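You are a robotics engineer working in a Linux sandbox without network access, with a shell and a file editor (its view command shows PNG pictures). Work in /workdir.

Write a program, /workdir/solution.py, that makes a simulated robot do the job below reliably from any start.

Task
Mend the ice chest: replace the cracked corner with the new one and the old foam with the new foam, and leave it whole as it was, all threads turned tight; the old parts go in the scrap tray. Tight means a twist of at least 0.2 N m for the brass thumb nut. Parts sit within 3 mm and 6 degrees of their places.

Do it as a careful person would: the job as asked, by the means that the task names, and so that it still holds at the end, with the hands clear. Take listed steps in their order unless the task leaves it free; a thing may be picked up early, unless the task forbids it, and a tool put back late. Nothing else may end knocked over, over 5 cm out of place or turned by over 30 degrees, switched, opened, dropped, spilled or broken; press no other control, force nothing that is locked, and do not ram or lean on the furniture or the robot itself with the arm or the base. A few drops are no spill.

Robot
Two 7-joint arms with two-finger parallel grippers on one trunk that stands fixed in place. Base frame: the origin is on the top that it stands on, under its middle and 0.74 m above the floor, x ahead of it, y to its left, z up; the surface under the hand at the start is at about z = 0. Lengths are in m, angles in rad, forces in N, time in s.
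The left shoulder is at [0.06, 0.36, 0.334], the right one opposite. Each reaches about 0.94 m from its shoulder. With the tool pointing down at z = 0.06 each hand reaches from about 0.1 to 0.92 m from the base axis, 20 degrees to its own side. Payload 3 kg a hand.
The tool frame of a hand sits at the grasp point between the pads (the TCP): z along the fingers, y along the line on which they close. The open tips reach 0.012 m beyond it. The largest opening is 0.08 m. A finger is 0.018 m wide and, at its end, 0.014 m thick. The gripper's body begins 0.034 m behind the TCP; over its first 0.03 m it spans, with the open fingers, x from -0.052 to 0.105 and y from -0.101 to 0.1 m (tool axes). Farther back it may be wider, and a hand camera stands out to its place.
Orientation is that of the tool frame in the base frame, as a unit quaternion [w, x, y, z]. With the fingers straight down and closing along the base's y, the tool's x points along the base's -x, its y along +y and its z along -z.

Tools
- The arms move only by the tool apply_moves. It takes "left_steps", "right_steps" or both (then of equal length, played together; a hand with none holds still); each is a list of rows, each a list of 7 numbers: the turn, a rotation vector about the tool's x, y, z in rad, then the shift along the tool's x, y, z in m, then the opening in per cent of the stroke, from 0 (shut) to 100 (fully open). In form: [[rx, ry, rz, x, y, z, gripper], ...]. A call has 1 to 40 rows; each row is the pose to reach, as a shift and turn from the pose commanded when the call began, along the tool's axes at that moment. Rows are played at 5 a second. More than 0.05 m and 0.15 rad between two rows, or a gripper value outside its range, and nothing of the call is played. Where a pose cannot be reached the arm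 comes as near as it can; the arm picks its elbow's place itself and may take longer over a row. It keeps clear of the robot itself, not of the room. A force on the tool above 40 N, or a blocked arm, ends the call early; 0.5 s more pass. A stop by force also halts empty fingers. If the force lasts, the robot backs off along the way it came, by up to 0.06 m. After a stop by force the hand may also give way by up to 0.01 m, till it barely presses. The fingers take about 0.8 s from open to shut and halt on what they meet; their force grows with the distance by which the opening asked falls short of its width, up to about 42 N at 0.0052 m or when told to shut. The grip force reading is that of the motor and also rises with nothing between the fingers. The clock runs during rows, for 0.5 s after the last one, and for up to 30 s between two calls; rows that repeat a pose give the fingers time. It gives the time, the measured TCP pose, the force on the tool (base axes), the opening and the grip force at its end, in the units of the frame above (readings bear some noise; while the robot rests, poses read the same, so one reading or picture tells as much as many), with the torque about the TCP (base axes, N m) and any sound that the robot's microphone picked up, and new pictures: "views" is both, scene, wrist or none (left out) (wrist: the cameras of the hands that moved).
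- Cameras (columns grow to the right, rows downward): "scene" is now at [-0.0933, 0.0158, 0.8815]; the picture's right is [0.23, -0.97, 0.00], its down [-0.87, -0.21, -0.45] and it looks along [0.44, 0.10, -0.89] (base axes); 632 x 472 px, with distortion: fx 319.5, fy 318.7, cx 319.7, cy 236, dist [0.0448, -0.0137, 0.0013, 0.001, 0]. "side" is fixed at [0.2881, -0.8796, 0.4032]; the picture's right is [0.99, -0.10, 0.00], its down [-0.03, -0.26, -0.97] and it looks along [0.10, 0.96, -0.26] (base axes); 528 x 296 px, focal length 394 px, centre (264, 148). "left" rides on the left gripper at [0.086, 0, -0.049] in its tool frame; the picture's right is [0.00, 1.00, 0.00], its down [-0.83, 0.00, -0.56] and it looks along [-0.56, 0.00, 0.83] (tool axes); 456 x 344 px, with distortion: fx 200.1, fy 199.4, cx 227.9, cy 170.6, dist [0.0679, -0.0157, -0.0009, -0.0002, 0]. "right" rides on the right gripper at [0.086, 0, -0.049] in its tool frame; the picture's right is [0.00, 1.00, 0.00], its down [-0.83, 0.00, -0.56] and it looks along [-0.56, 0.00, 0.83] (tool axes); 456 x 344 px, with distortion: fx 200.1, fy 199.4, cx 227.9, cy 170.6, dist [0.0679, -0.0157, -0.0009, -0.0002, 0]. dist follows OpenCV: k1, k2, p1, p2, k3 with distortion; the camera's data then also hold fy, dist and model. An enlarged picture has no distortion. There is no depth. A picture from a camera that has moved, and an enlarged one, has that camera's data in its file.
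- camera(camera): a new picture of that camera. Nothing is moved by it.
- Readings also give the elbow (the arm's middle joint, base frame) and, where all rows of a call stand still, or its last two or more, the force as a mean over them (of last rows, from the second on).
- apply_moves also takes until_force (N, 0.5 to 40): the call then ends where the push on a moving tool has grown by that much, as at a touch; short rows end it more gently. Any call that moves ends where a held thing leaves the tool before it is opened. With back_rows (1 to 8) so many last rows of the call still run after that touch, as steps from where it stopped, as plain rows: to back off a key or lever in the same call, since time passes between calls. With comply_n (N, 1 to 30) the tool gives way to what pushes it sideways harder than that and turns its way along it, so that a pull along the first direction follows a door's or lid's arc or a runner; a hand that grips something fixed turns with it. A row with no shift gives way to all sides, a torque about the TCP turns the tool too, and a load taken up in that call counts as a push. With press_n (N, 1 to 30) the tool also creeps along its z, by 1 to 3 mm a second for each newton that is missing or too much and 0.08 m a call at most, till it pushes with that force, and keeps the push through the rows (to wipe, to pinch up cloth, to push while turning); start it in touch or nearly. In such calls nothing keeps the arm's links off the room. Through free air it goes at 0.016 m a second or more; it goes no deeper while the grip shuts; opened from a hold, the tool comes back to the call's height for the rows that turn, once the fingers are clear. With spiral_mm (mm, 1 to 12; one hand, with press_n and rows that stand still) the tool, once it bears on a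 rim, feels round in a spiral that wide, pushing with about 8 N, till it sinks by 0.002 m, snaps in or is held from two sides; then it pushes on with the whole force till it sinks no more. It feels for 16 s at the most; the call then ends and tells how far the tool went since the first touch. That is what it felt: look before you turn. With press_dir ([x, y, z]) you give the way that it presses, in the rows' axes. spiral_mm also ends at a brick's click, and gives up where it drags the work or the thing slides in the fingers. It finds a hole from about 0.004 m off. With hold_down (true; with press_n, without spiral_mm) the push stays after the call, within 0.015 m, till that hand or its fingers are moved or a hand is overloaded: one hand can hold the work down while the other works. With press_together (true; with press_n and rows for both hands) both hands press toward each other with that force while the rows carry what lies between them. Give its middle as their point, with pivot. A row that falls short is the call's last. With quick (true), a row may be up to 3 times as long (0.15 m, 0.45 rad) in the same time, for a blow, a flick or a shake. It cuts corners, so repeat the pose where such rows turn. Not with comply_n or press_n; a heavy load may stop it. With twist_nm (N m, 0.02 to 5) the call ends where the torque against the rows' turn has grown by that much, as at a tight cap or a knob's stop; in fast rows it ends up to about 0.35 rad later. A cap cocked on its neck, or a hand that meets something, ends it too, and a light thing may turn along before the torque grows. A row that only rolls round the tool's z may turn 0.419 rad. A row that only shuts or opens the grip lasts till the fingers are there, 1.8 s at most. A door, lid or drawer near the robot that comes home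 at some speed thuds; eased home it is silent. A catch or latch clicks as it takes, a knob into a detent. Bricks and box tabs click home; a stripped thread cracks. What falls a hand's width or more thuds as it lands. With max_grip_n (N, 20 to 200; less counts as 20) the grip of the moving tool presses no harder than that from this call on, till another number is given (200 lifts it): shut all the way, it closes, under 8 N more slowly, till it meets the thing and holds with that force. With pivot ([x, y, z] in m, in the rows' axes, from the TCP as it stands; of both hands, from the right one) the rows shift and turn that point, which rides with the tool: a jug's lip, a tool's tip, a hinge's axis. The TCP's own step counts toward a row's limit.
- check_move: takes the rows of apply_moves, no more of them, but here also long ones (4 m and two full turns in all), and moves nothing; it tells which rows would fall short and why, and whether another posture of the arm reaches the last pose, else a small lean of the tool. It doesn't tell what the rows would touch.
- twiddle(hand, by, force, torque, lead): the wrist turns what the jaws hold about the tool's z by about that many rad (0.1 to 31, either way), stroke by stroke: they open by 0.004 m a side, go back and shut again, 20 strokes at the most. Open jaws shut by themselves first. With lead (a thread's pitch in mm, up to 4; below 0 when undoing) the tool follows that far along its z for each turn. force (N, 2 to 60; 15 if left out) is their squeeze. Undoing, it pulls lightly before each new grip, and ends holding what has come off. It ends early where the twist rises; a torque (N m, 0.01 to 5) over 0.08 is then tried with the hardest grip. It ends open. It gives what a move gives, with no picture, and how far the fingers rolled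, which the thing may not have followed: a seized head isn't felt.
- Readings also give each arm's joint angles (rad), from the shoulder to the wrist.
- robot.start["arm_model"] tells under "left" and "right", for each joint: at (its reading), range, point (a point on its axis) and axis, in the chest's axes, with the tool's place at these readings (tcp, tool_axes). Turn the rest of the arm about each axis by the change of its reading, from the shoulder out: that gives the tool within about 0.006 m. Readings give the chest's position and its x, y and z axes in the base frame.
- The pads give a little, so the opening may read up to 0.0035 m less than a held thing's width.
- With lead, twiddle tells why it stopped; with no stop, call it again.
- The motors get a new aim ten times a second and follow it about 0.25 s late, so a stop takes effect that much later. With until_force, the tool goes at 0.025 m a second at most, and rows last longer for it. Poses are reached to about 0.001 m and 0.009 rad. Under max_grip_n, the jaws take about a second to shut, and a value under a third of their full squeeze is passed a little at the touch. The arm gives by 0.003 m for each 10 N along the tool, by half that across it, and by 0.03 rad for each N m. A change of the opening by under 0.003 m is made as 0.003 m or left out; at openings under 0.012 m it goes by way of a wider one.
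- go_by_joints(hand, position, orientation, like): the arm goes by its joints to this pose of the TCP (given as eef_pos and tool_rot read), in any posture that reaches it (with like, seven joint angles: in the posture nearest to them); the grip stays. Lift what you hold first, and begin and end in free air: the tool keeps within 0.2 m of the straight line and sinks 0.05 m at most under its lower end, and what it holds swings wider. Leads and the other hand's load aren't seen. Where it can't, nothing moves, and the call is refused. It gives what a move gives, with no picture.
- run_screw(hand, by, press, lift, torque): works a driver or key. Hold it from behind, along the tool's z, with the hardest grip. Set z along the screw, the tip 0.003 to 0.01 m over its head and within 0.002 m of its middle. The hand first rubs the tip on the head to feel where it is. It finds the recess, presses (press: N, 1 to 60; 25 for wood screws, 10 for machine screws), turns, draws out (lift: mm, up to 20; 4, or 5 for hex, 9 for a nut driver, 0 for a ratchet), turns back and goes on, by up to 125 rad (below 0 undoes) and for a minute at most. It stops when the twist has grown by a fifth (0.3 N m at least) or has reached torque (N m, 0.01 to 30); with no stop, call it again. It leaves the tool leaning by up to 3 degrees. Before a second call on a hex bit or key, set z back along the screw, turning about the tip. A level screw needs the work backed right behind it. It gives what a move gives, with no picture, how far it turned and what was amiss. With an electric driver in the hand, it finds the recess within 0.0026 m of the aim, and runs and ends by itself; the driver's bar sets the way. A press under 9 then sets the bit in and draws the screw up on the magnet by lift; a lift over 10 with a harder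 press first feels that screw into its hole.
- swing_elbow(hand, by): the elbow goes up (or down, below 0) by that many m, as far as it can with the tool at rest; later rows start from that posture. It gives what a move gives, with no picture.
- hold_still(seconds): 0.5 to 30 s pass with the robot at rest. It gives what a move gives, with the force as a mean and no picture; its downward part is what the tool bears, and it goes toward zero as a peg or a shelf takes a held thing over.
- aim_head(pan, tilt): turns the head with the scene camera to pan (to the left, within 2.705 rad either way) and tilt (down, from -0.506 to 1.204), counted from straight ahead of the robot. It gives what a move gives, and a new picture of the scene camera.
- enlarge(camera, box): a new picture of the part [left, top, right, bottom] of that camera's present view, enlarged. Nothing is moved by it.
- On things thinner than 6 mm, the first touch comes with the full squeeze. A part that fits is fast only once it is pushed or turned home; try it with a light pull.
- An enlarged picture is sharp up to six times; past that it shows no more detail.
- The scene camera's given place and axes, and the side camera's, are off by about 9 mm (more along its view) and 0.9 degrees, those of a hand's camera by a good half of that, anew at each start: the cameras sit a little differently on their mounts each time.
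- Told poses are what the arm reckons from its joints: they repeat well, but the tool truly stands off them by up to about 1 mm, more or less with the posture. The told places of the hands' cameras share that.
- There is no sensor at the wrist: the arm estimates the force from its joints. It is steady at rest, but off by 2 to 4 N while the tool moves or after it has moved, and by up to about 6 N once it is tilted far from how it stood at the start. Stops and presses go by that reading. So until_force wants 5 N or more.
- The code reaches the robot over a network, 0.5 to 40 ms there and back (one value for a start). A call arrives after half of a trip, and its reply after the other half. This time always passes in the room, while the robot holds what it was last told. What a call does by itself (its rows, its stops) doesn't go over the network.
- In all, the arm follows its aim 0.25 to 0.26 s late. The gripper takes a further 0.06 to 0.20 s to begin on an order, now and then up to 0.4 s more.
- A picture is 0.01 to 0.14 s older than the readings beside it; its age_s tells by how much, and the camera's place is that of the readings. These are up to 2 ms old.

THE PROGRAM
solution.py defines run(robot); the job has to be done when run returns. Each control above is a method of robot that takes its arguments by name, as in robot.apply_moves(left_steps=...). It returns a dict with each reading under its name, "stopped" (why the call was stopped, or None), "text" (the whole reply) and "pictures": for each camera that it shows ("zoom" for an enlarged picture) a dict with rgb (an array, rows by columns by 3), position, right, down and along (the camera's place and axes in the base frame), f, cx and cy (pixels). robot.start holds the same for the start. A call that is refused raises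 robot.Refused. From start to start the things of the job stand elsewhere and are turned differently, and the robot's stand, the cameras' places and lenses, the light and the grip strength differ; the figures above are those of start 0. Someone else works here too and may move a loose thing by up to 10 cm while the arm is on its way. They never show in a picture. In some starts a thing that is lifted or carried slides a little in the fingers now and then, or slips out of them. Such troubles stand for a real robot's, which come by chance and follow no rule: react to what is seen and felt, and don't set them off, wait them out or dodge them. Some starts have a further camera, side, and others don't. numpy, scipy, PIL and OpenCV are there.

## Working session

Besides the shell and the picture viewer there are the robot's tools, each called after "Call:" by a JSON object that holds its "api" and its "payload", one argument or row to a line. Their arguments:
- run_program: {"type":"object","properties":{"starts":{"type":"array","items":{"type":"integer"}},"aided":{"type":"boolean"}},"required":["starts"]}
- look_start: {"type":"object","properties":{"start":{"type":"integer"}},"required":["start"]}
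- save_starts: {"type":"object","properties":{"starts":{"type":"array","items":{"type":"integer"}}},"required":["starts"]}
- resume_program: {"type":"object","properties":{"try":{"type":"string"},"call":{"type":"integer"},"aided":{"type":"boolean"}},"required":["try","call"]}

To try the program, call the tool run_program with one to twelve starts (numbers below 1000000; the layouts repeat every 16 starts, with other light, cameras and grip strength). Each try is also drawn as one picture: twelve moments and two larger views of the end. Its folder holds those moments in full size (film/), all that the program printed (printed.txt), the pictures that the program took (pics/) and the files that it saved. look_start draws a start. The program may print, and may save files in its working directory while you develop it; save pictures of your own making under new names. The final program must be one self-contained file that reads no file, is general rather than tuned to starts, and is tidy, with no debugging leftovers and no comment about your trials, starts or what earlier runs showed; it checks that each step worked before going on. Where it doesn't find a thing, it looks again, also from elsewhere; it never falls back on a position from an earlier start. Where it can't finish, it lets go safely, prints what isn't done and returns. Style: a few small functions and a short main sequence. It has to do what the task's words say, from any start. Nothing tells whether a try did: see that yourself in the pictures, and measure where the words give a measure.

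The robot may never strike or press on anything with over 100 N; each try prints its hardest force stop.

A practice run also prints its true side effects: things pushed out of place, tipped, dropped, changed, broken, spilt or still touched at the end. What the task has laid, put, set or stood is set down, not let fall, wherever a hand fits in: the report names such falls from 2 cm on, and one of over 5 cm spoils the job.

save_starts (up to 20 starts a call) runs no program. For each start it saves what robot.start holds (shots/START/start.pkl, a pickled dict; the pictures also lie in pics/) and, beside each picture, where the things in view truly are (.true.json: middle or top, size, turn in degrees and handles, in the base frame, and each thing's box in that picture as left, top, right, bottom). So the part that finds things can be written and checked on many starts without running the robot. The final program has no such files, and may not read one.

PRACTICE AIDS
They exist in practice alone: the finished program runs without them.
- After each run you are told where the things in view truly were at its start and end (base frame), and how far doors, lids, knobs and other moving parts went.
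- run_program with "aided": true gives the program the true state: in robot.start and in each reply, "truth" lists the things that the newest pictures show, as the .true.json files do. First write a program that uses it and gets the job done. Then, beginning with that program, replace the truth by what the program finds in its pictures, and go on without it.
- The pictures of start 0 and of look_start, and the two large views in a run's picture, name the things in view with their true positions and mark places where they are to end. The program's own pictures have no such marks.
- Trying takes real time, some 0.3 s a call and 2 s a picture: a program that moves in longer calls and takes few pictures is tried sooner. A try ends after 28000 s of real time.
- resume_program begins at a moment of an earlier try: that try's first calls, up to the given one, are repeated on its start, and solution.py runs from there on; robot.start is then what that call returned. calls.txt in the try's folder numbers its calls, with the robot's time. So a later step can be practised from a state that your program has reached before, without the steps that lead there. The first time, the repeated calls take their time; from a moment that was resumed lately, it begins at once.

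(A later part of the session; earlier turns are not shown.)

```bash
cd /workdir; sed -n 1,300p src/e_job.py
```

```text
# ---------------------------------------------------------------- things

class Thing:
    """Something on the bench: how it looks, the credit from which a match counts, and its pose as last seen."""

    slacks = [FLAT, SEEMING]

    def __init__(self, name, shape, colour, sure):
        self.name, self.shape, self.colour, self.sure = name, shape, colour, sure
        self.rests, self.perches, self.pose = [np.eye(4)], [], None

    @property
    def middle(self):
        return carry(self.pose, self.shape.middle)


class Part(Thing):
    """A thing that is carried. Its grips are tool poses in its frame, its perches the poses in the chest's frame
    at which the chest catches it, and its downs the directions on which it may lie."""

    slacks = [FLAT, ASKEW]

    def __init__(self, name, shape, colour, grips, perches, downs):
        super().__init__(name, shape, colour, 0.66)
        self.grips, self.perches, self.soft = np.array(grips), perches, shape is FOAM
        self.rests = [shape.resting(lying(*down)) for down in [(0, 0, -1)] + downs]
        self.fallen = False  # it got to where it lies by a fall

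    def opening(self, grip):
        """How far the jaws open to go round the part at a grip."""
        x, y, z = carry(inv(grip), self.shape.edges[:, :3]).T
        return min(2 * abs(y[(abs(x) < 0.02) & (z < 0.014)]).max(initial=0) + 0.013, 0.08)

    def loose_grips(self):
        """Grips from any side, which need not sit square on the part but will do to fetch it from a tight spot."""
        top, (x, y, _) = carry(self.pose, self.shape.pieces[0])[:, 2].max(), carry(self.pose, self.shape.heart)
        bites = [inv(self.pose) @ shift(x, y, top - depth) @ yaw @ shift(x=aside) @ turn(y=tilt) @ DOWN
                 for yaw in turns(24) for depth in (0.002, 0.009, 0.02) for tilt in (-0.6, -0.3, 0, 0.4, 0.8)
                 for aside in (0, np.sign(tilt or -1) * np.median(self.shape.size) / 3)]
        return [bite @ shift(z=-0.006) for bite in bites if self.shape.gap(bite[None, :3, 3]) < 0]


def all_round(height, radii):
    """Grips on both pairs of a part's sides, from every direction round the line on which the pads close."""
    return [quarter @ shift(radii[0] * np.sin(a), 0, height + (radii[1] + 0.012 * abs(np.sin(a))) * np.cos(a))
            @ turn(y=a) @ DOWN for quarter in turns(4) for a in np.arange(24) * np.pi / 12]


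def make_nut():
    grips = [twelfth @ shift(z=0.0145) @ DOWN for twelfth in turns(12)]
    perches = [seat @ shift(z=z) for seat in NUT_SEATS for z in (THREAD, 0)]
    return Part('thumb nut', NUT, [(150, 110, 40), (225, 205, 110)], grips, perches, [(1, 0, 0)])


def make_bar():
    grips = [half @ shift(x, 0, 0.0135) @ DOWN for half in turns(2) for x in (-0.028, 0.028)]
    return Part('clamp bar', BAR, (170, 160, 150), grips, [BAR_SEAT], [(0, 1, 0)])


def make_foam(name, colour):
    return Part(name, FOAM, colour, all_round(0.028, (0.013, 0.0235)), [FOAM_SEAT], [(1, 0, 0)])


def make_corner(name, colour):
    downs = [(-0.27, 0.27, -0.92), (0, -1, 0), (1, 0, 0), (-0.9, -0.43, 0), (0.43, 0.9, 0), (0, 0, 1)]
    part = Part(name, CORNER, colour, all_round(0.0125, (0.017, 0.0065)), [CORNER_SEAT], downs)
    part.rests.append(shift(z=0.013) @ part.rests[0])  # on a post of the stand
    return part


class Place:
    """Where a part is to go: its seats in the frame of a base, the offsets by which it gets to one of them,
    how near it has to end, along the base's axes and in angle, and what speaks against each seat."""

    def __init__(self, base, seats, entry=((0, 0, 0.025),), slop=0.0025, angle=0.09, drawbacks=0):
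        self.base, self.seats, self.entry = base, np.array(seats), entry
        self.slop, self.angle, self.drawbacks = np.array(slop), angle, drawbacks

    @property
    def frame(self):
        return np.eye(4) if self.base is None else self.base.pose

    def holds(self, part):
        pose = inv(self.frame) @ part.pose
        return any((abs(carry(pose, part.shape.middle) - carry(seat, part.shape.middle)) < self.slop).all()
                   and near(pose, seat, 1, self.angle) for seat in self.seats)


# ---------------------------------------------------------------- finding

BENCH_TOP = np.array([(x, y, 0) for x in (0.0, 0.62) for y in (-0.5, 0.55)])


def chest_seen(shape, rough, view, radius):
    """The pose, near the rough one, that the chest seems to have in a view whose camera may be off; or None."""
    rests = [turn(z=heading(rough) + yaw) for yaw in (-0.06, 0, 0.06)]
    poses = [fit(shape, pose, [view], SEEMING, 0.01) for pose in search(shape, rests, view, rough[:3, 3], radius)[:2]]
    return likeliest(((support(shape, pose, view)[0], pose) for pose in poses), 0.62)[1]


def hand_eye(shape, rough, views, seen):
    """Corrects the camera in views that each show the chest at a pose of their own, till they agree. Gives the
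    pose on which they agree, or None."""
    misses = np.concatenate([((rough - pose) @ BAR_SEAT)[:3, 3] for pose in seen])
    levers = np.vstack([np.hstack([view.pose[:3, :3], -np.eye(3)[:, :2]]) for view in views])
    offsets = np.linalg.lstsq(levers, misses, rcond=0.05)[0]
    pose = shift(*offsets[3:]) @ rough
    for view in views:
        view.pose = view.pose @ shift(*offsets[:3])
    for reach in (0.008, 0.003):
        pose = fit(shape, pose, views, FLAT, reach, mount=[0.005] * 3 + [0.01] * 3)
    return pose if min(support(shape, pose, view)[0] for view in views) > 0.6 else None


class Scene:
    """The robot's hands and head, and what it knows of the bench."""

    def __init__(self, robot):
        self.left, self.right, self.head = Hand(robot, 'left'), Hand(robot, 'right'), Head(robot)
        self.hand = self.right  # the one at work
        self.chest = Thing('ice chest', CHEST, (190, 180, 165), 0.6)
        self.tray, self.stand = Thing('scrap tray', TRAY, (122, 52, 43), 0.5), Thing('stand', STAND, (52, 52, 48), 0.5)
        self.nuts, self.bar = [make_nut(), make_nut()], make_bar()
        self.old_corner = make_corner('cracked corner', (165, 145, 100))
        self.new_corner = make_corner('new corner', (205, 195, 180))
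        self.old_foam, self.new_foam = make_foam('old foam', (110, 80, 45)), make_foam('new foam', (220, 190, 105))
        self.parts = [*self.nuts, self.bar, self.old_corner, self.old_foam, self.new_foam, self.new_corner]
        self.chest.pose = np.eye(4)
        for part, seat in zip(self.parts, [*NUT_SEATS, BAR_SEAT, CORNER_SEAT, FOAM_SEAT]):
            part.pose = seat
        self.furniture = [(BENCH, np.eye(4))] + [(ARM_FOOT, shift(*hand.shoulder)) for hand in (self.left, self.right)]

    def riders(self):
        """The parts that lie on the chest or sit in it."""
        return [part for part in self.parts if part.pose is not None and part.pose[2, 3] > 0.1]

    def seated(self, part):
        """Whether the part sits where the chest holds it."""
        return any(near(part.pose, self.chest.pose @ perch, 0.006) for perch in part.perches)

    def others(self, thing):
        """The (shape, pose) pairs of all things whose place is known, but for this one."""
        own = [thing] + self.riders() * (thing is self.chest)
        return [(other.shape, other.pose) for other in [self.chest, self.tray, self.stand, *self.parts]
                if other not in own and other.pose is not None] + [(BODY, self.chest.pose)] * (thing is not self.chest)

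    def level(self, point):
        """The height of the surface on which a part would lie under that point."""
        for shape, pose, height in ((BODY, self.chest.pose, DECK), (TRAY, self.tray.pose, 0.004)):
            if pose is not None and shape.gap(carry(inv(pose), [[point[0], point[1], 0.002]]))[0] < 0:
                return height
        return 0.0

    def model(self, thing):
        """The shape to look for; that of the chest includes its riders."""
        if thing is not self.chest:
            return thing.shape
        return joined([(CHEST, np.eye(4))] + [(part.shape, inv(thing.pose) @ part.pose) for part in self.riders()])

    def note(self, thing, pose):
        """Takes down the thing's pose, if there is one, and tells whether there is."""
        if pose is not None:
            for part in self.riders() * (thing is self.chest):
                part.pose = pose @ inv(thing.pose) @ part.pose
            thing.pose = pose
        return pose is not None

    def vacant(self, thing, pose):
        """Whether the thing can be at that pose: neither in another solid, nor about where its twin is."""
        limits = {thing.shape: 0.009, **dict.fromkeys((CHEST, BODY, BENCH, ARM_FOOT, LEAFLET), -0.004)}
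        return all(shape.gap(carry(inv(where) @ pose, [thing.shape.heart])) > limits[shape]
                   for shape, where in self.furniture + self.others(thing) if shape in limits)

    def match(self, thing, guesses, view):
        """The credit and the pose of the best match near one of the guesses."""
        shape, best = self.model(thing), (0.0, None)
        for guess, (rank, slack) in itertools.product(guesses, enumerate(thing.slacks)):
            pose = fit(shape, guess, [view], slack, max(0.006, shape.size.max() / 25))
            merit = credit(shape, pose, view, thing.colour) - 0.07 * rank
            if merit > best[0] and self.vacant(thing, pose):
                best = merit, view.levelled(pose, shape.middle) if slack is SEEMING else pose
        return best

    def confirm(self, thing, camera, pose):
        """Looks whether the thing is at about that pose."""
        region = around(carry(pose, thing.shape.middle), thing.shape.size.max() / 2 + 0.012)
        merit, pose = self.match(thing, [pose], camera.look(region, self.others(thing)))
        return merit > thing.sure and self.note(thing, pose)

    def leads(self, thing, camera, hint):
        """Places worth a close look, with their level and radius: the hint, and where the thing's colour shows."""
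        region, size = BENCH_TOP if hint is None else around(hint, 0.25), thing.shape.size
        if hint is not None:
            yield hint, hint[2], 0.11
        wide = camera.look(region, self.others(thing))
        for ray in blobs(wide, thing.colour, np.median(size) / wide.grain(region.mean(0)))[:8]:
            level = self.level(wide.flatten(ray, DECK)) if isinstance(thing, Part) else 0.0
            place = wide.flatten(ray, level + thing.shape.corners[:, 2].max() * 0.8)
            if (abs(place - BENCH_TOP.mean(0)) < np.ptp(BENCH_TOP, axis=0) / 2 + 0.03)[:2].all():
                yield place, level, 0.015 + size.max() / 4

    def follow(self, thing, camera, place, level, radius):
        """The best match for the thing within the radius of a place."""
        view = camera.look(around(place, radius + thing.shape.size.max() / 2), self.others(thing))
        rests = [shift(z=level) @ yaw @ rest for rest in thing.rests for yaw in turns(48)]
        return self.match(thing, search(self.model(thing), rests, view, place, radius)[:2], view)

    def spot(self, thing, camera, hint=None):
        """Searches for the thing with a camera, from where that is."""
        matches = (self.follow(thing, camera, *lead) for lead in self.leads(thing, camera, hint))
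        return (any(self.confirm(thing, camera, self.chest.pose @ perch) for perch in thing.perches)
                or self.note(thing, likeliest(matches, thing.sure)[1]))

    def peer(self, place):
        """Takes the working hand's camera over a place, on the side away from the chest, if it can."""
        hand = self.bring_out(self.hand)
        poses = [hand.over(place, 0.33, roll) for roll in (0, -1.2, 1.2, -2.4, 2.4)]
        poses.sort(key=lambda pose: -np.linalg.norm((pose @ hand.mount - self.chest.pose)[:2, 3]))
        pose = next((pose for pose in poses if hand.reaches(high(hand.pose), pose)), None)
        return pose is not None and hand.travel(pose)

    def outlooks(self, last):
        """Cameras and hints for a search: round the last place, then with the head, then all over the bench."""
        places = [np.array([x, y, 0]) for x in (0.14, 0.33, 0.52) for y in (-0.3, -0.1, 0.1, 0.3, 0.48)]
        if last is not None:
            places.sort(key=lambda place: np.linalg.norm(place - last))
            yield self.hand, last
            yield from ((self.hand, place) for place in [last] + places[:3] if self.peer(place))
        self.stow(self.left, self.right)
        yield self.head, None
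        yield from ((self.hand, place) for place in places if self.peer(place))

    def find(self, thing, last=None):
        """Searches for a thing; a part that was lost over the chest may have moved with it."""
        if last is not None:
            last = np.array([last[0], last[1], self.level(last) if isinstance(thing, Part) else 0])
        if isinstance(thing, Part):
            thing.pose, before = None, self.chest.pose
            if last is not None and last[2] == DECK:
                self.sight(self.chest)
                last = carry(self.chest.pose @ inv(before), last)
        if not any(self.spot(thing, camera, hint) for camera, hint in self.outlooks(last)):
            raise Trouble(f'the {thing.name} cannot be found')

    def sight(self, thing):
        """Brings a thing's pose up to date, and tells whether the working hand saw it where it should be."""
        if self.confirm(thing, self.hand, thing.pose):
            return True
        self.find(thing, thing.middle)
        return False

    def calibrate(self, hand):
        """Finds how the hand's camera sits on its mount, and where the chest is, from views all round."""
        shape, views, seen = self.model(self.chest), [], []
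        for roll, ahead, aside, height in ((-1.8, 0, 0, 0.34), (-1.8, 0, 0.05, TRAVEL), (0, 0, -0.06, TRAVEL),
                                           (1.8, 0.04, 0, TRAVEL)):
            middle = (self.chest.pose @ BAR_SEAT)[:3, 3]
            pose = hand.over(carry(hand.over(middle, height, roll), (ahead, aside, 0)), height, roll)
            if hand.reaches(high(hand.pose), pose) and hand.travel(pose):
                view = hand.look(around(middle, 0.07 if views else 0.12), self.others(self.chest))
                found = chest_seen(shape, self.chest.pose, view, 0.04 if views else 0.11)
                if found is not None:
                    views.append(view), seen.append(found)
                    self.note(self.chest, view.levelled(found, shape.middle))
                elif not views:
                    return
        pose = hand_eye(shape, self.chest.pose, views, seen) if len(views) > 2 else None
        if self.note(self.chest, pose):
            hand.correction, hand.calibrated = inv(views[0].told) @ views[0].pose, True

    def stow(self, *hands):
        for hand in hands:
            if not hand.stowed:
                hand.swing(2.8 * hand.sign)

    def bring_out(self, hand):
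        """Makes this the working hand, with the other out of its way."""
        self.stow(self.left if hand is self.right else self.right)
        if hand.stowed:
            hand.swing(-0.8 * hand.sign)
        self.hand = hand
        return hand

    def survey(self):
        """Finds everything with the head, then the chest exactly with the right hand."""
        loose = [self.tray, self.stand, self.new_foam, self.new_corner]
        for _ in range(3):
            self.find(self.chest)
            for thing in loose:
                self.spot(thing, self.head)
            rough = self.chest.pose
            self.calibrate(self.bring_out(self.right))
            if self.right.calibrated:
                break
        else:
            raise Trouble('the ice chest cannot be made out from near by')
        error, eye = shift(*(self.chest.pose - rough)[:3, 3]), camera_pose(self.head.lens)
        if not near(error, np.eye(4), 0.035):
            error = np.eye(4)
        self.head.correction = inv(eye) @ error @ eye
```

```bash
cd /workdir; sed -n 300,600p src/e_job.py
```

```text
        self.head.correction = inv(eye) @ error @ eye
        for thing in loose:
            if thing.pose is not None:
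                thing.pose = error @ thing.pose
        for thing in loose:
            if thing.pose is None and thing is not self.stand:
                self.find(thing)
        self.furniture.append((LEAFLET, shift(*self.tray.pose[:2, 3])))


# ---------------------------------------------------------------- planning

CHANCE = np.random.default_rng(0)


def hand_fits(scene, hand, part, pose, grip):
    """Whether the hand has room round the part at that pose, on its way in, and to close on the part alone."""
    solids, opening = scene.furniture + scene.others(part), part.opening(grip)
    return (all(hand.clears(pose @ grip @ shift(z=back), opening, solids + [(part.shape, pose)]) for back in (0, -0.03))
            and hand.clears(pose @ grip, opening - 0.014, solids))


def seat_costs(scene, part, place):
    """What speaks against each of the place's seats: its own drawback, a long way, and parts that lie there."""
    goals = place.frame @ place.seats
    costs = place.drawbacks + np.linalg.norm((goals - part.pose)[:, :3, 3], axis=1)
    parts = [(shape, pose) for shape, pose in scene.others(part) if shape in (NUT, BAR, FOAM, CORNER)]
    if place.base is not None:
        costs += [20 * any(part.shape.meets(shape, inv(goal) @ pose, 0.008) for shape, pose in parts) for goal in goals]
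    return costs


def ways(scene, hand, part, grips, place):
    """The costs, grips and seats with which the hand has room to get the part to the place, the easiest first."""
    strains = hand.strain(part.pose @ np.reshape(grips, (-1, 4, 4))) + [30 * part.opening(grip) for grip in grips]
    takes = np.argsort(strains)[:np.isfinite(strains).sum()]
    takes = list(itertools.islice((k for k in takes if hand_fits(scene, hand, part, part.pose, grips[k])), 24))
    goals, extra = place.frame @ place.seats, seat_costs(scene, part, place)
    costs = np.array([strains[k] + hand.strain(goals @ grips[k]) + extra for k in takes])
    for index in np.argsort(costs, axis=None)[:np.isfinite(costs).sum()]:
        grip, seat = grips[takes[index // len(goals)]], place.seats[index % len(goals)]
        if hand_fits(scene, hand, part, place.frame @ seat, grip):
            yield costs.flat[index], grip, seat


def plan(scene, hands, part, grips, place):
    """The easiest of the hands, grips and seats that get the part to the place, or None."""
    options = [(hand, list(itertools.islice(ways(scene, hand, part, grips, place), 40))) for hand in hands]
    options = [(hand, found) for hand, found in options if found]
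    for hand, found in sorted(options, key=lambda option: option[1][0][0] + 2 * (option[0] is not scene.right)):
        scene.bring_out(hand)
        for _, grip, seat in found:
            source, target = part.pose @ grip, place.frame @ seat @ grip
            if hand.reaches(high(hand.pose), high(standoff(source)), source @ shift(z=-0.03), source, high(source),
                            high(target), target):
                return hand, grip, seat
    return None


def can_right(scene, part, pose):
    """Whether a hand has room to grip the part at that pose while leaning toward its top, as it must to right it."""
    grips = part.grips[(lean(pose @ part.grips @ DOWN) < 0.6) & (lean(part.grips @ DOWN) < lean(pose) - 0.42)]
    return any(hand.strain(pose @ grip) < np.inf and hand_fits(scene, hand, part, pose, grip)
               for hand in (scene.right, scene.left) for grip in grips)


def open_bench(scene, part):
    """A place on the bench where there is room to grip a part anew. It is set down there as near to upright as
    may be, and settles by itself; spots and headings are picked by chance, so that a second go differs."""
    spots = np.column_stack([CHANCE.uniform((0.13, -0.28), (0.54, 0.48), (400, 2)), np.zeros(400)])
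    room = np.min([shape.gap(carry(inv(pose), spots)) - 0.05 * (shape is BODY)
                   for shape, pose in scene.furniture[1:] + scene.others(part)], axis=0).clip(None, 0.1)
    tips = [turn(*axis * np.radians(angle)) for axis in np.eye(3)[:2] for angle in (*range(-165, 181, 15), -22, 22)]
    rests = [part.shape.resting(tip) for tip in tips + [lying(*-part.pose[2, :3])] if lean(tip) < lean(part.pose) + 0.1]
    seats, drawbacks = [], []
    for k in np.flatnonzero(room > min(0.055, room.max() - 0.01))[:14]:
        for yaw, rest in itertools.product(turn(z=CHANCE.uniform(0, 1)) @ turns(6), rests):
            seat, tilt = shift(*spots[k]) @ yaw @ rest, lean(rest)
            promise = abs(tilt - np.pi / 2) < 0.1 and can_right(scene, part, seat)
            seats.append(seat)
            drawbacks.append(3 * tilt + 5 * np.searchsorted([0.45, 2.0], tilt) - 4 * promise - 25 * room[k])
    return Place(None, seats, slop=0.02, drawbacks=np.array(drawbacks))


def way_to(scene, part, place):
    """The hand, grip and seat that get the part to the place, or None. A loose grip will do for a part that lies
    free and a place that is roomy."""
    hands, roomy = (scene.right, scene.left), place.slop.min() >= 0.01
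    way = plan(scene, hands, part, part.grips, place)
    if way is None and roomy and not scene.seated(part):
        way = plan(scene, hands, part, part.loose_grips(), place)
    return way and (place, *way)


def low_way(scene, hand, part, goal):
    """Tool poses that take the held part to the goal, each no higher than it has to be."""
    solids = [(BENCH, shift(z=0.045))] + scene.furniture[3:] + scene.others(part)
    poses, heights = [hand.pose] + hand.path([goal], 0.02, 0.11), []
    for pose in poses:
        lifts = (shift(z=lift) @ pose for lift in np.arange(0, 0.3, 0.01))
        heights.append(next((up for up in lifts if hand.clears(up, hand.width, solids, 0.012)), high(pose))[2, 3])
    return [shift(z=max(heights[max(k - 1, 0):k + 2]) - pose[2, 3]) @ pose for k, pose in enumerate(poses)] + [goal]


# ---------------------------------------------------------------- handling

def reach_round(scene, hand, part, grip):
    """Brings the open fingers round the part. Fails, with the part's pose up to date, if it lies otherwise."""
    planned, hand.opening = part.pose, part.opening(grip)
    hand.travel(standoff(planned @ grip))
    if part in scene.riders():
        scene.sight(scene.chest)
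    scene.sight(part)
    if not near(part.pose, planned, 0.015, 0.15) or not hand_fits(scene, hand, part, part.pose, grip):
        return False
    target = part.pose @ grip
    if hand.travel(target @ shift(z=-0.03)) and hand.go(target, step=0.005, until_force=TOUCH):
        return True
    hand.go(hand.pose @ shift(z=-0.03))
    return False


def take(scene, hand, part, grip):
    """Grips the part, unscrews it if it is a nut on a stud, and tells whether it is held."""
    if not reach_round(scene, hand, part, grip):
        return False
    hand.jaws(0, 20 if part.soft else 200)
    if hand.holding and part in scene.nuts and scene.seated(part):
        any(hand.twiddle(by=-31, lead=-1) for _ in range(6))
    if hand.holding:
        part.pose, hand.load = None, [(part.shape, inv(grip))]
    else:
        hand.let_go(part.opening(grip))
    return hand.holding


def grip_seen(hand, part, grip):
    """The grip as the hand's camera shows it, or the given one if the picture does not tell."""
    hand.load, size = [], part.shape.size
    view = hand.look(around(carry(hand.pose @ inv(grip), part.shape.middle), size.max() / 2 + 0.015), [])
    squash = np.diag([1, hand.width / size[1] if part.soft else 1, 1, 1])
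    guesses = (hand.pose @ shift(z=slide) @ turn(y=swing) @ squash @ inv(grip)
               for swing in (0, -0.25, 0.25) for slide in (0, 0.007, 0.014, 0.021))
    poses = (fit(part.shape, guess, [view], IN_HAND, 0.006, hand.pose[:3, :3]) for guess in guesses)
    pose = likeliest(((credit(part.shape, pose, view, part.colour), pose) for pose in poses), part.sure)[1]
    if pose is not None:
        grip = grip @ squash @ inv(grip) @ inv(pose) @ hand.pose
    hand.load = [(part.shape, inv(grip))]
    return grip


def lower(hand, place, seat, grip):
    """Takes the held part in to its seat, and tells whether it got there before it met anything."""
    for offset in (*place.entry, (0, 0, -0.0005)):
        if not hand.go(place.frame @ shift(*offset) @ seat @ grip, step=0.005, until_force=TOUCH):
            break
    return near(hand.pose, place.frame @ seat @ grip, place.slop.min())


def put(scene, hand, part, grip, place, seat):
    """Carries the held part to a seat of the place, or back if it does not go in, and lets go there.
    Notes where the part then lies, wherever that is."""
    source, opening = hand.pose, part.opening(grip)
    for _ in range(4):
        arrived = hand.go(*low_way(scene, hand, part, place.frame @ shift(*place.entry[0]) @ seat @ grip))
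        if not hand.holding:
            break
        grip = grip_seen(hand, part, grip)
        if arrived and (place.base is None or scene.sight(place.base)) and lower(hand, place, seat, grip):
            break
    else:
        hand.go(*low_way(scene, hand, part, shift(z=0.03) @ source))
        hand.go(source, step=0.005, until_force=TOUCH)
    part.fallen = not hand.holding
    if part.fallen:
        hand.load = []
        scene.find(part, hand.pose[:3, 3])
    else:
        part.pose = hand.pose @ inv(grip)
        hand.let_go(opening)
        scene.sight(part)


def move(scene, part, place):
    """Brings the part to the place, by way of the open bench if need be. One that fell there is set down anew."""
    for _ in range(14):
        there = place.holds(part)
        way = None if there and not part.fallen else way_to(scene, part, place)
        if there and not way:
            return
        way = way or way_to(scene, part, open_bench(scene, part))
        if not way:
            raise Trouble(f'no hand gets at the {part.name}')
        stop, hand, grip, seat = way
        if not hand.calibrated:
            scene.calibrate(hand)
        if take(scene, hand, part, grip):
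            put(scene, hand, part, grip, stop, seat)
    raise Trouble(f'the {part.name} does not get to its place')


def on_stud(scene, seat):
    """The place of a nut that rests on a stud's tip or is screwed on to it."""
    seats = [seat @ shift(z=THREAD) @ yaw for yaw in turns(12)]
    return Place(scene.chest, seats, [(0, 0, 0.02), (0, 0, 0.005)], (0.004, 0.004, 0.009), 0.4)


def fasten(scene, nut, seat):
    """Sets the nut on its stud and turns it till it is tight on the bar; where the fingers slip first, a little
    less twist is asked for."""
    hand, place = scene.right, on_stud(scene, seat)
    for torque in (0.35, 0.35, 0.35, 0.32, 0.29, 0.27, 0.25, 0.25):
        move(scene, nut, place)
        way = plan(scene, [hand], nut, nut.grips, place)
        if way and reach_round(scene, hand, nut, grip := way[1]):
            stop = hand.twiddle(by=31, lead=1, torque=torque)
            nut.pose = shift(z=(hand.pose @ inv(grip) - nut.pose)[2, 3]) @ nut.pose
            hand.let_go(nut.opening(grip))
            scene.sight(scene.chest)
            scene.sight(nut)
            if 'torque asked' in stop and near(nut.pose, scene.chest.pose @ seat, 0.002):
                return
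    raise Trouble(f'a {nut.name} does not get tight')


# ---------------------------------------------------------------- the job

def on_deck(scene, part, spots):
    """A place on the chest's upturned bottom where a part waits."""
    seats = [shift(x, y, DECK) @ yaw for x, y in spots
             for yaw in (turns(12) if part in scene.nuts else turns(4)[1::2])]
    return Place(scene.chest, seats, slop=0.01, angle=0.4)


def in_tray(scene, part):
    seats = [shift(x, 0, 0.004) @ yaw @ rest for x in (-0.05, 0.05) for yaw in turns(8) for rest in part.rests[:7]]
    return Place(scene.tray, seats, [(0, 0, 0.04)], (0.051, 0.05, 0.02), np.pi, lean(np.array(seats)) / 2)


def in_chest(scene, seats, drop, offset):
    """A place that a part enters from above, and for the first of the way (drop) outside the chest's corner."""
    entry = [(offset, -offset, drop[0]), (offset, -offset, drop[1]), (0, 0, drop[1])]
    return Place(scene.chest, seats, entry)


def steps(scene):
    """The job: for each step its words, and the function and the arguments that do it."""
    nuts, bar = scene.nuts, scene.bar
    nut_spots = [(0.005, -0.03), (0.005, 0.03)]
    return [('take the first nut off', move, nuts[0], on_deck(scene, nuts[0], nut_spots)),
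            ('take the second nut off', move, nuts[1], on_deck(scene, nuts[1], nut_spots)),
            ('take the bar off', move, bar, on_deck(scene, bar, [(-0.045, 0)])),
            ('scrap the cracked corner', move, scene.old_corner, in_tray(scene, scene.old_corner)),
            ('scrap the old foam', move, scene.old_foam, in_tray(scene, scene.old_foam)),
            ('fit the new foam', move, scene.new_foam,
             in_chest(scene, [FOAM_SEAT @ quarter for quarter in turns(4)], (0.045, 0.013), 0.002)),
            ('fit the new corner', move, scene.new_corner, in_chest(scene, [CORNER_SEAT], (0.052, 0.023), 0.003)),
            ('put the bar back', move, bar, in_chest(scene, [BAR_SEAT @ half for half in turns(2)], (0.03, 0.02), 0)),
            ('tighten the first nut', fasten, nuts[0], NUT_SEATS[0]),
            ('tighten the second nut', fasten, nuts[1], NUT_SEATS[1])]


def withdraw(scene):
    """Sets down what the working hand may still hold, and takes it clear of the bench."""
    hand = scene.hand
    if hand.holding:
        hand.go(shift(z=0.013 - hand.pose[2, 3]) @ hand.pose, step=0.005, until_force=TOUCH)
        hand.let_go(hand.width + 0.025)
    scene.stow(hand)


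def run(robot):
    scene = Scene(robot)
    todo = steps(scene)
    try:
        scene.survey()
        while todo:
            _, action, part, where = todo[0]
            action(scene, part, where)
            todo.pop(0)
    except (Trouble, robot.Refused) as trouble:
        print(f'Stopped: {trouble}. Not done:', '; '.join(step[0] for step in todo))
    withdraw(scene)
```

```bash
cd /workdir; cat dev/debug.py dev/x_drops.py dev/ed.py dev/lg.sh dev/resume.sh dev/eps.py; cat /tmp/ov.py; ls runs
```

```text
# ================================================================ DEV ONLY
import pickle, time, traceback, os, base64
from PIL import Image
np.set_printoptions(precision=4, suppress=True, linewidth=200)
_log = None; _n = [0]; _t = [0.0]; _calls = [0]; _truth = {}; _step = [0]
def P(*a):
    global _log
    if _log is None: _log = open('log.txt', 'w')
    print(f'[{_t[0]:6.1f}]', *a, file=_log, flush=True)
def fmt(T):
    return 'None' if T is None else f"({T[0,3]*1000:.1f},{T[1,3]*1000:.1f},{T[2,3]*1000:.1f}) y{np.degrees(heading(T)):.1f} l{np.degrees(lean(T)):.1f}"
def _overlay(view, shape, pose, text):
    im = view.rgb.copy()
    for u, v in view.pixels(carry(pose, shape.outline(pose, view)[0])): cv2.circle(im, (int(round(u)), int(round(v))), 0, (255, 0, 0), -1)
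    cv2.putText(im, text, (4, 14), 0, 0.45, (0, 255, 255), 1); return im
_names = {id(v): k for k, v in list(globals().items()) if isinstance(v, Shape)}
_credit = credit
def credit(shape, pose, view, colour):
    c = _credit(shape, pose, view, colour); share, length = support(shape, pose, view)
    if getattr(view, 'best', -1) < c - 0.005:
        if not hasattr(view, 'best'): _n[0] += 1; view.n = _n[0]
        view.best = c; name = _names.get(id(shape), 'WHOLE'); tint = 0
        if length:
            px = sample(view.shade, view.pixels(carry(pose, 0.85 * shape.outline(pose, view)[0] + 0.15 * shape.middle))[None])
            tint = likeness(px, colour).mean()
        P(f'   v{view.n} {name} cr {c:.2f} sh {share:.2f} len {length:.3f} tint {tint:.2f} {fmt(pose)}')
        Image.fromarray(_overlay(view, shape, pose, f'v{view.n} {name} {c:.2f} t={_t[0]:.0f}')).save(f'v{view.n:03d}.jpg', quality=88)
        pickle.dump(dict(rgb=view.rgb, f=view.f, centre=view.centre, pose=view.pose, told=view.told, fit=pose, shape=name, colour=colour,
                         blockers=[(_names.get(id(s)), p) for s, p in view.blockers]), open(f'v{view.n:03d}.pkl', 'wb'))
    return c
def _trace(owner, name, before=None, after=None):
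    f = getattr(owner, name) if owner else globals()[name]
    def g(*a, **k):
        if before: P(name, before(*a, **k))
        t0 = time.process_time(); r = f(*a, **k); dt = time.process_time() - t0
        if after: P(name, '->', after(r, *a, **k), f'cpu{dt:.0f}' * (dt > 4))
        return r
    if owner: setattr(owner, name, g)
    else: globals()[name] = g
def _things(s): return [s.chest, s.tray, s.stand, *s.parts]
def _dump(s):
    st = dict(step=_step[0], poses=[t.pose for t in _things(s)], furniture=s.furniture[-1][1], hand=s.hand.side,
              head=(s.head.correction, {k: (v[:, :, :0] if k == 'rgb' else v) for k, v in s.head.lens.items()}),
              hands=[dict(shoulder=h.shoulder, opening=h.opening, mount=h.mount, correction=h.correction, calibrated=h.calibrated,
                          lens={k: (v[:, :, :0] if k == 'rgb' else v) for k, v in h.lens.items()}) for h in (s.left, s.right)])
    pickle.dump(st, open(f'state{_calls[0]:04d}.pkl', 'wb')); return f'@{_calls[0]}'
def _inchest(s, p): return 'None' if p.pose is None else fmt(p.pose) + (' | chest: ' + fmt(inv(s.chest.pose) @ p.pose)) * int(p.pose[2, 3] > 0.1)
_trace(None, 'move', lambda s, p, *a: f'==== {p.name} from {_inchest(s, p)}')
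_trace(None, 'fasten', None, lambda r, s, p, *a: f'==== {_inchest(s, p)}')
_trace(None, 'way_to', lambda s, p, pl: _dump(s))
_trace(None, 'plan', None, lambda r, s, hs, p, gs, pl: 'none' if r is None else f'{r[0].side}{" loose" * (gs is not p.grips)}{" RELAY" * (pl.base is None)} src {fmt(p.pose @ r[1] @ DOWN)} roll {r[0].polar(p.pose @ r[1])[3]:.1f} dst {fmt(pl.frame @ r[2] @ r[1] @ DOWN)} seat {fmt(r[2])}')
_trace(None, 'take', None, lambda r, s, h, p, g: f'{r} width {h.width} at {fmt(h.pose @ DOWN)}')
_trace(None, 'low_way', None, lambda r, s, h, p, g: f'{len(r)} poses, top {max(x[2, 3] for x in r):.3f}')
_trace(None, 'lower', None, lambda r, h, pl, seat, g: f'{r} off {(inv(pl.frame) @ h.pose @ inv(g) - seat)[:3, 3] * 1000}')
_trace(None, 'put', None, lambda r, s, h, p, *a: f'{r} {_inchest(s, p)}')
_trace(None, 'grip_seen', None, lambda r, h, p, g: f'width {h.width} ' + ('UNSEEN' if r is g else f'slid {np.round((carry(inv(r), p.shape.middle) - carry(inv(g), p.shape.middle)) * 1000, 1)} turn {np.round(np.degrees(rotvec(inv(r) @ g)), 1)}'))
_trace(Scene, 'find', lambda s, t, last=None: f'!!!! {t.name} {last}')
_trace(Scene, 'spot', None, lambda r, s, t, c, *a: f'{r} {t.name} {getattr(c, "side", "head")} {fmt(t.pose)}')
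_trace(Scene, 'calibrate', None, lambda r, s, h: f'{h.side} {h.calibrated} {h.correction[:3,3] * 1000} {np.degrees(rotvec(h.correction))} chest {fmt(s.chest.pose)}')
class _Spy:
    def __init__(self, robot): self._r = robot
    def __getattr__(self, name):
        f = getattr(self._r, name)
        if not callable(f) or name == 'Refused': return f
        def g(**k):
            _calls[0] += 1
            try: r = f(**k)
            except self._r.Refused as e: P(f'   #{_calls[0]} REFUSED', name, str(e)[:200]); raise
            _t[0] = r.get('t', _t[0]) or _t[0]
            side = k.get('hand') or ('left' if 'left_steps' in k else 'right')
            for x in r.get('truth') or []:
                key = (x['name'], *x.get('centre', ()), x.get('yaw'), x.get('tilt'))
                if key not in _truth: _truth[key] = 1; P('   truth', *key)
            odd = [l for l in r['text'].split('\n') if 'short' in l or 'sound' in l]
            if name == 'check_move':
                if 'fall short' in r['text']: P('   check', r['text'][:170])
            elif name == 'twiddle': P(f'   #{_calls[0]} twiddle {k["by"]}', r['stopped'], *[r.get(a) for a in ('fingers rolled', 'strokes')], *[r[f'{side}_{a}'] for a in ('eef_pos', 'torque', 'grip_width')], odd, {a: r[a] for a in r if not a.startswith(('left', 'right', 'chest', 'head')) and a not in ('text', 't', 'pictures', 'stopped', 'truth', 'fingers rolled', 'strokes')})
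            elif r.get('stopped') or odd:
                P(f'   #{_calls[0]}', name, 'STOP ' + r['stopped'] if r.get('stopped') else '', r.get(side + '_eef_pos'), r.get(side + '_wrist_force'), odd)
            return r
        return g
_steps = steps
def steps(scene):
    def numbered(k, f):
        def g(*a):
            _step[0] = k; return f(*a)
        return g
    return [(w, numbered(k, f), *a) for k, (w, f, *a) in enumerate(_steps(scene))][_state()['step'] if 'STATE' in globals() else 0:]
def _state(): return pickle.loads(base64.b64decode(STATE))
def _resume(robot):
    st = _state(); _calls[0] = FIRST_CALL
    def hand_init(self, robot, side):
        self.robot, self.side, self.sign, self.load = robot, side, 1 if side == 'left' else -1, []
        self.__dict__.update(st['hands'][side == 'right']); self.read(reading)
    def head_init(self, robot): self.robot = robot; self.correction, self.lens = st['head']
    def survey(s):
        for t, p in zip(_things(s), st['poses']): t.pose = p
        s.furniture.append((LEAFLET, st['furniture'])); s.hand = getattr(s, st['hand'])
    reading = robot.start if 'left_eef_pos' in robot.start else robot.hold_still(seconds=0.5)
    Hand.__init__, Head.__init__, Scene.survey = hand_init, head_init, survey
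_run = run
def run(robot):
    robot = _Spy(robot)
    try:
        if 'STATE' in globals(): _resume(robot)
        (globals().get('dev_run') or _run)(robot)
    except Exception: P(traceback.format_exc()); print(traceback.format_exc()[-400:])
    P('END')

_armed = [None]; _rng = [None]; _drops = collections.Counter(); DROPS_PER_STEP = 2
_low_way = low_way
def low_way(scene, hand, part, goal):
    if _drops[_step[0]] < DROPS_PER_STEP and _rng[0].random() < 0.6: _armed[0] = part
    return _low_way(scene, hand, part, goal)
_go = Hand.go
def go(self, *goals, **k):
    part, _armed[0] = _armed[0], None
    if part is None or near(self.pose, goals[-1], 0.05): return _go(self, *goals, **k)
    _drops[_step[0]] += 1; rng = _rng[0]
    poses = self.path(goals, 0.04, 0.11) + [goals[-1]] * 2
    n = min(len(poses) - 2, 17); at = int(rng.integers(1, min(5, n) + 1) if rng.random() < 0.6 else rng.integers(1, n + 1))
    rows = self.rows(poses[:at + 2]); key = self.side + '_steps'
    for row in rows[key][at:]: row[6] = min(0.08, (0.05 if part.soft else self.width + 0.008)) / 0.0008
    self.read(self.robot.apply_moves(**rows)); self.jaws(0); self.jaws(0)
    P(f'DROP {part.name} step {_step[0]} row {at}/{len(poses)} at {fmt(poses[at] @ DOWN)} width {self.width}')
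    return False
Hand.go = go
def dev_run(robot):
    _rng[0] = np.random.default_rng(int(abs(robot.start['pictures']['scene']['rgb'][::7, ::7].sum())))
    scene = Scene(robot); scene.survey()
    for words, action, part, where in steps(scene):
        try:
            if words.startswith('tighten'):
                _step[0] += 1; move(scene, part, on_stud(scene, where))
            else: action(scene, part, where)
            P('STEP OK', words)
        except (Trouble, robot.Refused) as trouble:
            P('STEP FAILED', words, trouble); print('failed:', words, '|', trouble); withdraw(scene)
            if part.pose is None: part.pose = shift(0.3, -0.9)
            if _step[0] in (0, 1, 2, 3, 4) and scene.seated(part): break
    withdraw(scene)
A,B,C,D,E=[f'/workdir/src/{n}.py' for n in ('a_geometry','b_shapes','c_vision','d_hand','e_job')]
def sub(f, a, b):
    s=open(f).read(); assert s.count(a)==1, (f,a,s.count(a)); open(f,'w').write(s.replace(a,b))
def between(f,a,b,new):
    s=open(f).read(); i=s.index(a); j=s.index(b,i) if b else len(s); open(f,'w').write(s[:i]+new+s[j:])
#!/bin/bash
# lg.sh RUN_START [from-time] [to-time]: the log without the routine lines (V=1 keeps the views, T=1 the truth)
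awk -v a=${2:-0} -v b=${3:-1e9} '{if(/^\[/) t=substr($0,2,6)+0; if(t>=a&&t<=b) print}' /workdir/runs/$1/log.txt | grep -v -E "^.{8} way_to @" | ( [ -n "$V" ] && cat || grep -v -E '^.{8} +v[0-9]+ ' ) | ( [ -n "$T" ] && cat || grep -v -E '^.{8} +truth ' ) | sed -E "s/stopped in row/row/; s/; the commanded pose[^[]*/ /; s/right_//g; s/ \(right hand\)//; s/the force on the tool changed by as much as was asked/FORCE/; s/'//g; s/ \[\]//; s/ \{\}//; s/  +/ /g" | cut -c1-${W:-170}
#!/bin/bash
# resume.sh RUN CALL [extra]: build solution.py that starts from the state saved at that call
cd /workdir
printf "STATE = '%s'\nFIRST_CALL = %d\n" "$(base64 -w0 runs/$1/state$(printf %04d $2).pkl)" $2 > /tmp/state.py
dev/mk.sh /tmp/state.py $3
import sys,re,glob
# one line per event of interest
for run in sys.argv[1:]:
    print('==',run); L=open(f'/workdir/runs/{run}/log.txt').read().split('\n'); o=''; want=None
    for l in L:
        m=re.match(r'\[\s*([\d.]+)\]\s+(.*)',l)
        if not m: continue
        t,s=float(m[1]),m[2]
        if s.startswith('DROP'):
            name=s[5:s.index(' step')]; o+=f'\n  {t:.0f} DROP {name[-6:]} {s.split("row ")[1].split(" at")[0]}'; want=name
        elif s.startswith('put ->'):
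            p=re.search(r'\(([^)]*)\) y(\S+) l(\S+)',s); o+=f' put({",".join(str(round(float(x))) for x in p[1].split(","))} l{float(p[3]):.0f})' if p else ' put?'
        elif s.startswith('take -> False'): o+=' x'
        elif s.startswith('lower -> False'): o+=' L!'
        elif 'left the tool' in s: o+=' SLIP'
        elif s.startswith('plan -> none'): o+=' -'
        elif s.startswith('plan ->'): o+=' '+s[8].upper()+'~'*('loose' in s)+'r'*('RELAY' in s)
        elif s.startswith('STEP OK'): o+=f' OK'
        elif s.startswith('STEP FAILED'): o+=f' FAILED@{t:.0f}[{s[-28:]}]'
        elif s.startswith('move ===='): o+=f'\n{t:.0f} {s[10:s.index(" from")][-10:]}:'
        elif s.startswith('spot -> False'): o+=' ?'
    print(re.sub(r'\n\d+ [^\n]*: [RL] put\([^)]*\) OK(?=\n|$)','',o))
import sys; sys.path.insert(0,'/workdir/dev')
from tools import *
from core import *
import core
def getview(f):
    d=load(f); v=View.__new__(View); v.rgb,v.f,v.centre,v.pose,v.told=d['rgb'],d['f'],d['centre'],d['pose'],d['told']
    v.blockers=[(getattr(core,n),p) for n,p in d['blockers'] if n]
    v.shade=np.log(cv2.GaussianBlur(v.rgb.astype(np.float32),(0,0),0.8)+25); return v,d
if __name__=='__main__':
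    ims=[]
    for f in sys.argv[2:]:
        v,d=getview(f'/workdir/runs/{f}.pkl'); sh=getattr(core,d['shape'],CHEST)
        ims.append(overlay(v,[(sh,d['fit'])],1.0 if len(sys.argv)>6 else 1.4,f))
    sheet(ims,int(sys.argv[1]))
002_start0
003_start0
004_start0
005_start0
005_start2
007_start100
007_start101
007_start102
007_start103
007_start104
007_start106
007_start108
007_start109
007_start110
007_start111
007_start112
007_start113
008_start1
008_start10
008_start13
008_start15
008_start4
008_start8
009_start160
009_start161
009_start162
009_start167
010_start160
010_start161
010_start162
010_start167
011_start160
011_start161
011_start162
011_start167
011_start168
011_start173
012_start162
013_start176
013_start177
013_start178
013_start179
013_start180
013_start181
013_start182
013_start183
013_start184
013_start185
013_start186
013_start187
014_start186
015_start192
015_start193
015_start194
015_start196
015_start197
015_start199
015_start200
015_start202
015_start204
015_start205
015_start206
015_start207
```

```bash
cd /workdir; for d in runs/0{07,08,09,10,11,12,13,15}_*; do if [ -f $d/log.txt ] && grep -q "left the tool" $d/log.txt; then echo == $d; grep -B6 -A1 "left the tool" $d/log.txt | grep -E "take ->|left the tool|move ====|low_way" | cut -c1-210; fi; done
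```

```text
== runs/010_start160
[ 523.4] move ==== old foam from (336.7,111.8,116.0) yaw -93.4 lean 0.0
[ 535.1] take -> True width 0.0336 at (333.7,114.1,165.6) yaw 86.6 lean 0.1
[ 536.1]    #137 apply_moves STOP stopped in row 2 (right hand): the held thing left the tool; the commanded pose is now the measured one [0.3329, 0.1134, 0.1995] [0.0, -0.7, -0.3] []
== runs/010_start161
[ 558.0] move ==== new foam from (414.3,171.3,-0.2) yaw -58.4 lean 0.5
[ 570.0]    #145 apply_moves STOP stopped in row 1 (right hand): the held thing left the tool; the commanded pose is now the measured one [0.4194, 0.1693, 0.0499] [0.2, -0.5, 2.2] []
[ 570.0] take -> True width 0.0314 at (419.4,169.3,49.9) yaw -147.8 lean 0.5
[ 585.1] move ==== new corner from (190.8,-245.3,25.2) yaw 99.9 lean 21.6
[ 594.4] take -> True width 0.0488 at (181.3,-238.2,46.6) yaw 91.7 lean 45.7
[ 603.4]    #168 apply_moves STOP stopped in row 3 (right hand): the held thing left the tool; the commanded pose is now the measured one [0.4568, 0.182, 0.1497] [1.2, -1.0, -1.2] []
== runs/010_start162
[ 255.6] take -> True width 0.024 at (322.2,39.1,189.3) yaw -112.6 lean 0.1
[ 256.6]    #55 apply_moves STOP stopped in row 2 (right hand): the held thing left the tool; the commanded pose is now the measured one [0.3222, 0.039, 0.2242] [0.6, 0.2, 0.5] []
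== runs/011_start161
[ 574.9] take -> True width 0.0329 at (418.7,168.3,49.8) y-148.9 l0.0 
[ 574.9] low_way -> 18 poses, top 0.240 
[ 575.9]    #130 apply_moves STOP stopped in row 2 (right hand): the held thing left the tool; the commanded pose is now the measured one [0.4192, 0.1682, 0.0876] [1.1, -1.3, -1.8] []
[ 598.5] take -> True width 0.0488 at (182.2,-238.1,47.3) y90.7 l46.4 
[ 598.5] low_way -> 17 poses, top 0.205 
[ 600.4]    #148 apply_moves STOP stopped in row 5 (right hand): the held thing left the tool; the commanded pose is now the measured one [0.2137, -0.2118, 0.1349] [1.1, 0.2, -0.4] []
== runs/011_start162
[ 526.8] move ==== new foam from (215.0,-99.2,0.0) y111.8 l0.0
[ 536.0]    #129 apply_moves STOP stopped in row 1 (right hand): the held thing left the tool; the commanded pose is now the measured one [0.2126, -0.0978, 0.05] [0.7, 0.2, 0.8] []
[ 536.0] take -> True width 0.0329 at (212.6,-97.8,50.0) y111.3 l0.4 
== runs/011_start168
[ 517.4]    #114 apply_moves STOP stopped in row 1 (right hand): the held thing left the tool; the commanded pose is now the measured one [0.1509, 0.0473, 0.1659] [0.7, 0.9, 2.3] []
[ 517.4] take -> True width 0.0314 at (150.9,47.3,165.9) y80.8 l0.5 
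[ 538.9] take -> True width 0.0333 at (467.9,27.4,50.2) y59.7 l0.1 
[ 538.9] low_way -> 22 poses, top 0.248 
[ 545.0]    #131 apply_moves STOP stopped in row 4 (right hand): the held thing left the tool; the commanded pose is now the measured one [0.1485, 0.0438, 0.2152] [0.5, 1.2, -0.1] []
== runs/011_start173
[ 540.3] move ==== new foam from (129.9,-126.4,3.1) y128.8 l1.4
[ 551.2]    #131 apply_moves STOP stopped in row 1 (right hand): the held thing left the tool; the commanded pose is now the measured one [0.1327, -0.1229, 0.0523] [-1.3, -1.3, 2.5] []
[ 551.2] take -> True width 0.0308 at (132.7,-122.9,52.3) y128.6 l15.1 
[ 567.6]    #145 apply_moves STOP stopped in row 1 (right hand): the held thing left the tool; the commanded pose is now the measured one [0.1608, -0.0973, 0.0486] [-0.2, 1.0, 2.2] []
[ 567.6] take -> True width 0.0315 at (160.8,-97.3,48.6) y129.1 l0.3 
== runs/012_start162
[ 515.7]    #117 apply_moves STOP stopped in row 1 (right hand): the held thing left the tool; the commanded pose is now the measured one [0.3774, -0.0003, 0.1651] [-0.1, 0.3, 0.6] []
[ 538.9] take -> True width 0.0331 at (377.8,0.5,165.1) y60.2 l0.1 
[ 538.9] low_way -> 19 poses, top 0.221 
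[ 541.9]    #147 apply_moves STOP stopped in row 13 (right hand): the held thing left the tool; the commanded pose is now the measured one [0.4503, -0.1643, 0.1328] [0.3, -0.7, 0.7] []
[ 562.2]    #165 apply_moves STOP stopped in row 1 (right hand): the held thing left the tool; the commanded pose is now the measured one [0.2132, -0.0983, 0.0488] [0.4, -1.0, 2.2] []
[ 587.0] take -> True width 0.0331 at (213.4,-99.0,49.6) y110.0 l0.2 
[ 587.0] low_way -> 15 poses, top 0.223 
[ 588.9]    #195 apply_moves STOP stopped in row 3 (right hand): the held thing left the tool; the commanded pose is now the measured one [0.214, -0.0977, 0.1125] [-0.3, -0.6, -0.1] []
== runs/013_start182
[ 568.7] take -> True width 0.0488 at (353.0,52.0,170.8) y133.8 l0.0 
[ 568.7] low_way -> 17 poses, top 0.235 
[ 570.1]    #116 apply_moves STOP stopped in row 5 (right hand): the held thing left the tool; the commanded pose is now the measured one [0.3749, 0.0251, 0.2353] [-3.3, -0.5, -1.5] []
[ 615.2] take -> True width 0.0488 at (351.1,50.9,171.3) y136.3 l0.2 
[ 615.2] low_way -> 17 poses, top 0.236 
[ 616.9]    #138 apply_moves STOP stopped in row 6 (right hand): the held thing left the tool; the commanded pose is now the measured one [0.3828, 0.0069, 0.2345] [-1.1, 0.0, -0.6] []
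== runs/013_start186
[ 428.8] take -> True width 0.0238 at (219.5,294.4,190.0) y-69.8 l0.3 
[ 428.8] low_way -> 30 poses, top 0.291 
[ 430.1]    #221 apply_moves STOP stopped in row 3 (right hand): the held thing left the tool; the commanded pose is now the measured one [0.2192, 0.2947, 0.2332] [0.5, 1.0, -1.1] ['right hand out of reach, app
== runs/015_start196
[ 584.0] take -> True width 0.015 at (221.1,187.7,168.1) y126.3 l0.3 
[ 584.0] low_way -> 10 poses, top 0.208 
[ 586.1]    #130 apply_moves STOP stopped in row 8 (right hand): the held thing left the tool; the commanded pose is now the measured one [0.2456, 0.2514, 0.1958] [1.0, -0.6, -0.8] []
[1137.1] take -> True width 0.024 at (307.1,224.8,166.1) y110.8 l0.0 
[1137.1] low_way -> 8 poses, top 0.208 
[1138.3]    #484 apply_moves STOP stopped in row 4 (right hand): the held thing left the tool; the commanded pose is now the measured one [0.2874, 0.1791, 0.1999] [2.4, 1.9, -1.1] []
== runs/015_start197
[1435.2] take -> True width 0.0239 at (295.0,152.5,170.0) y85.0 l0.8 
[1435.2] low_way -> 9 poses, top 0.205 
[1436.4]    #647 apply_moves STOP stopped in row 4 (right hand): the held thing left the tool; the commanded pose is now the measured one [0.2946, 0.1525, 0.2056] [-0.1, 2.4, 1.4] []
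== runs/015_start200
[ 570.5] take -> True width 0.0491 at (151.6,45.7,170.3) y80.5 l0.3 
[ 570.5] low_way -> 22 poses, top 0.244 
[ 572.1]    #149 apply_moves STOP stopped in row 5 (right hand): the held thing left the tool; the commanded pose is now the measured one [0.1937, 0.0341, 0.2377] [0.0, 0.8, -1.5] []
== runs/015_start202
[1082.7] take -> True width 0.0491 at (139.8,-137.6,39.8) y-54.9 l30.2 
[1082.7] low_way -> 26 poses, top 0.127 
[1084.2]    #502 apply_moves STOP stopped in row 6 (left hand): the held thing left the tool; the commanded pose is now the measured one [0.1436, -0.146, 0.1077] [1.1, -1.0, -0.7] []
[1321.5] take -> True width 0.0234 at (298.6,271.4,166.1) y53.7 l0.3 
[1321.5] low_way -> 12 poses, top 0.211 
[1322.8]    #660 apply_moves STOP stopped in row 5 (right hand): the held thing left the tool; the commanded pose is now the measured one [0.2945, 0.2585, 0.2127] [0.3, 0.4, 1.2] []
```

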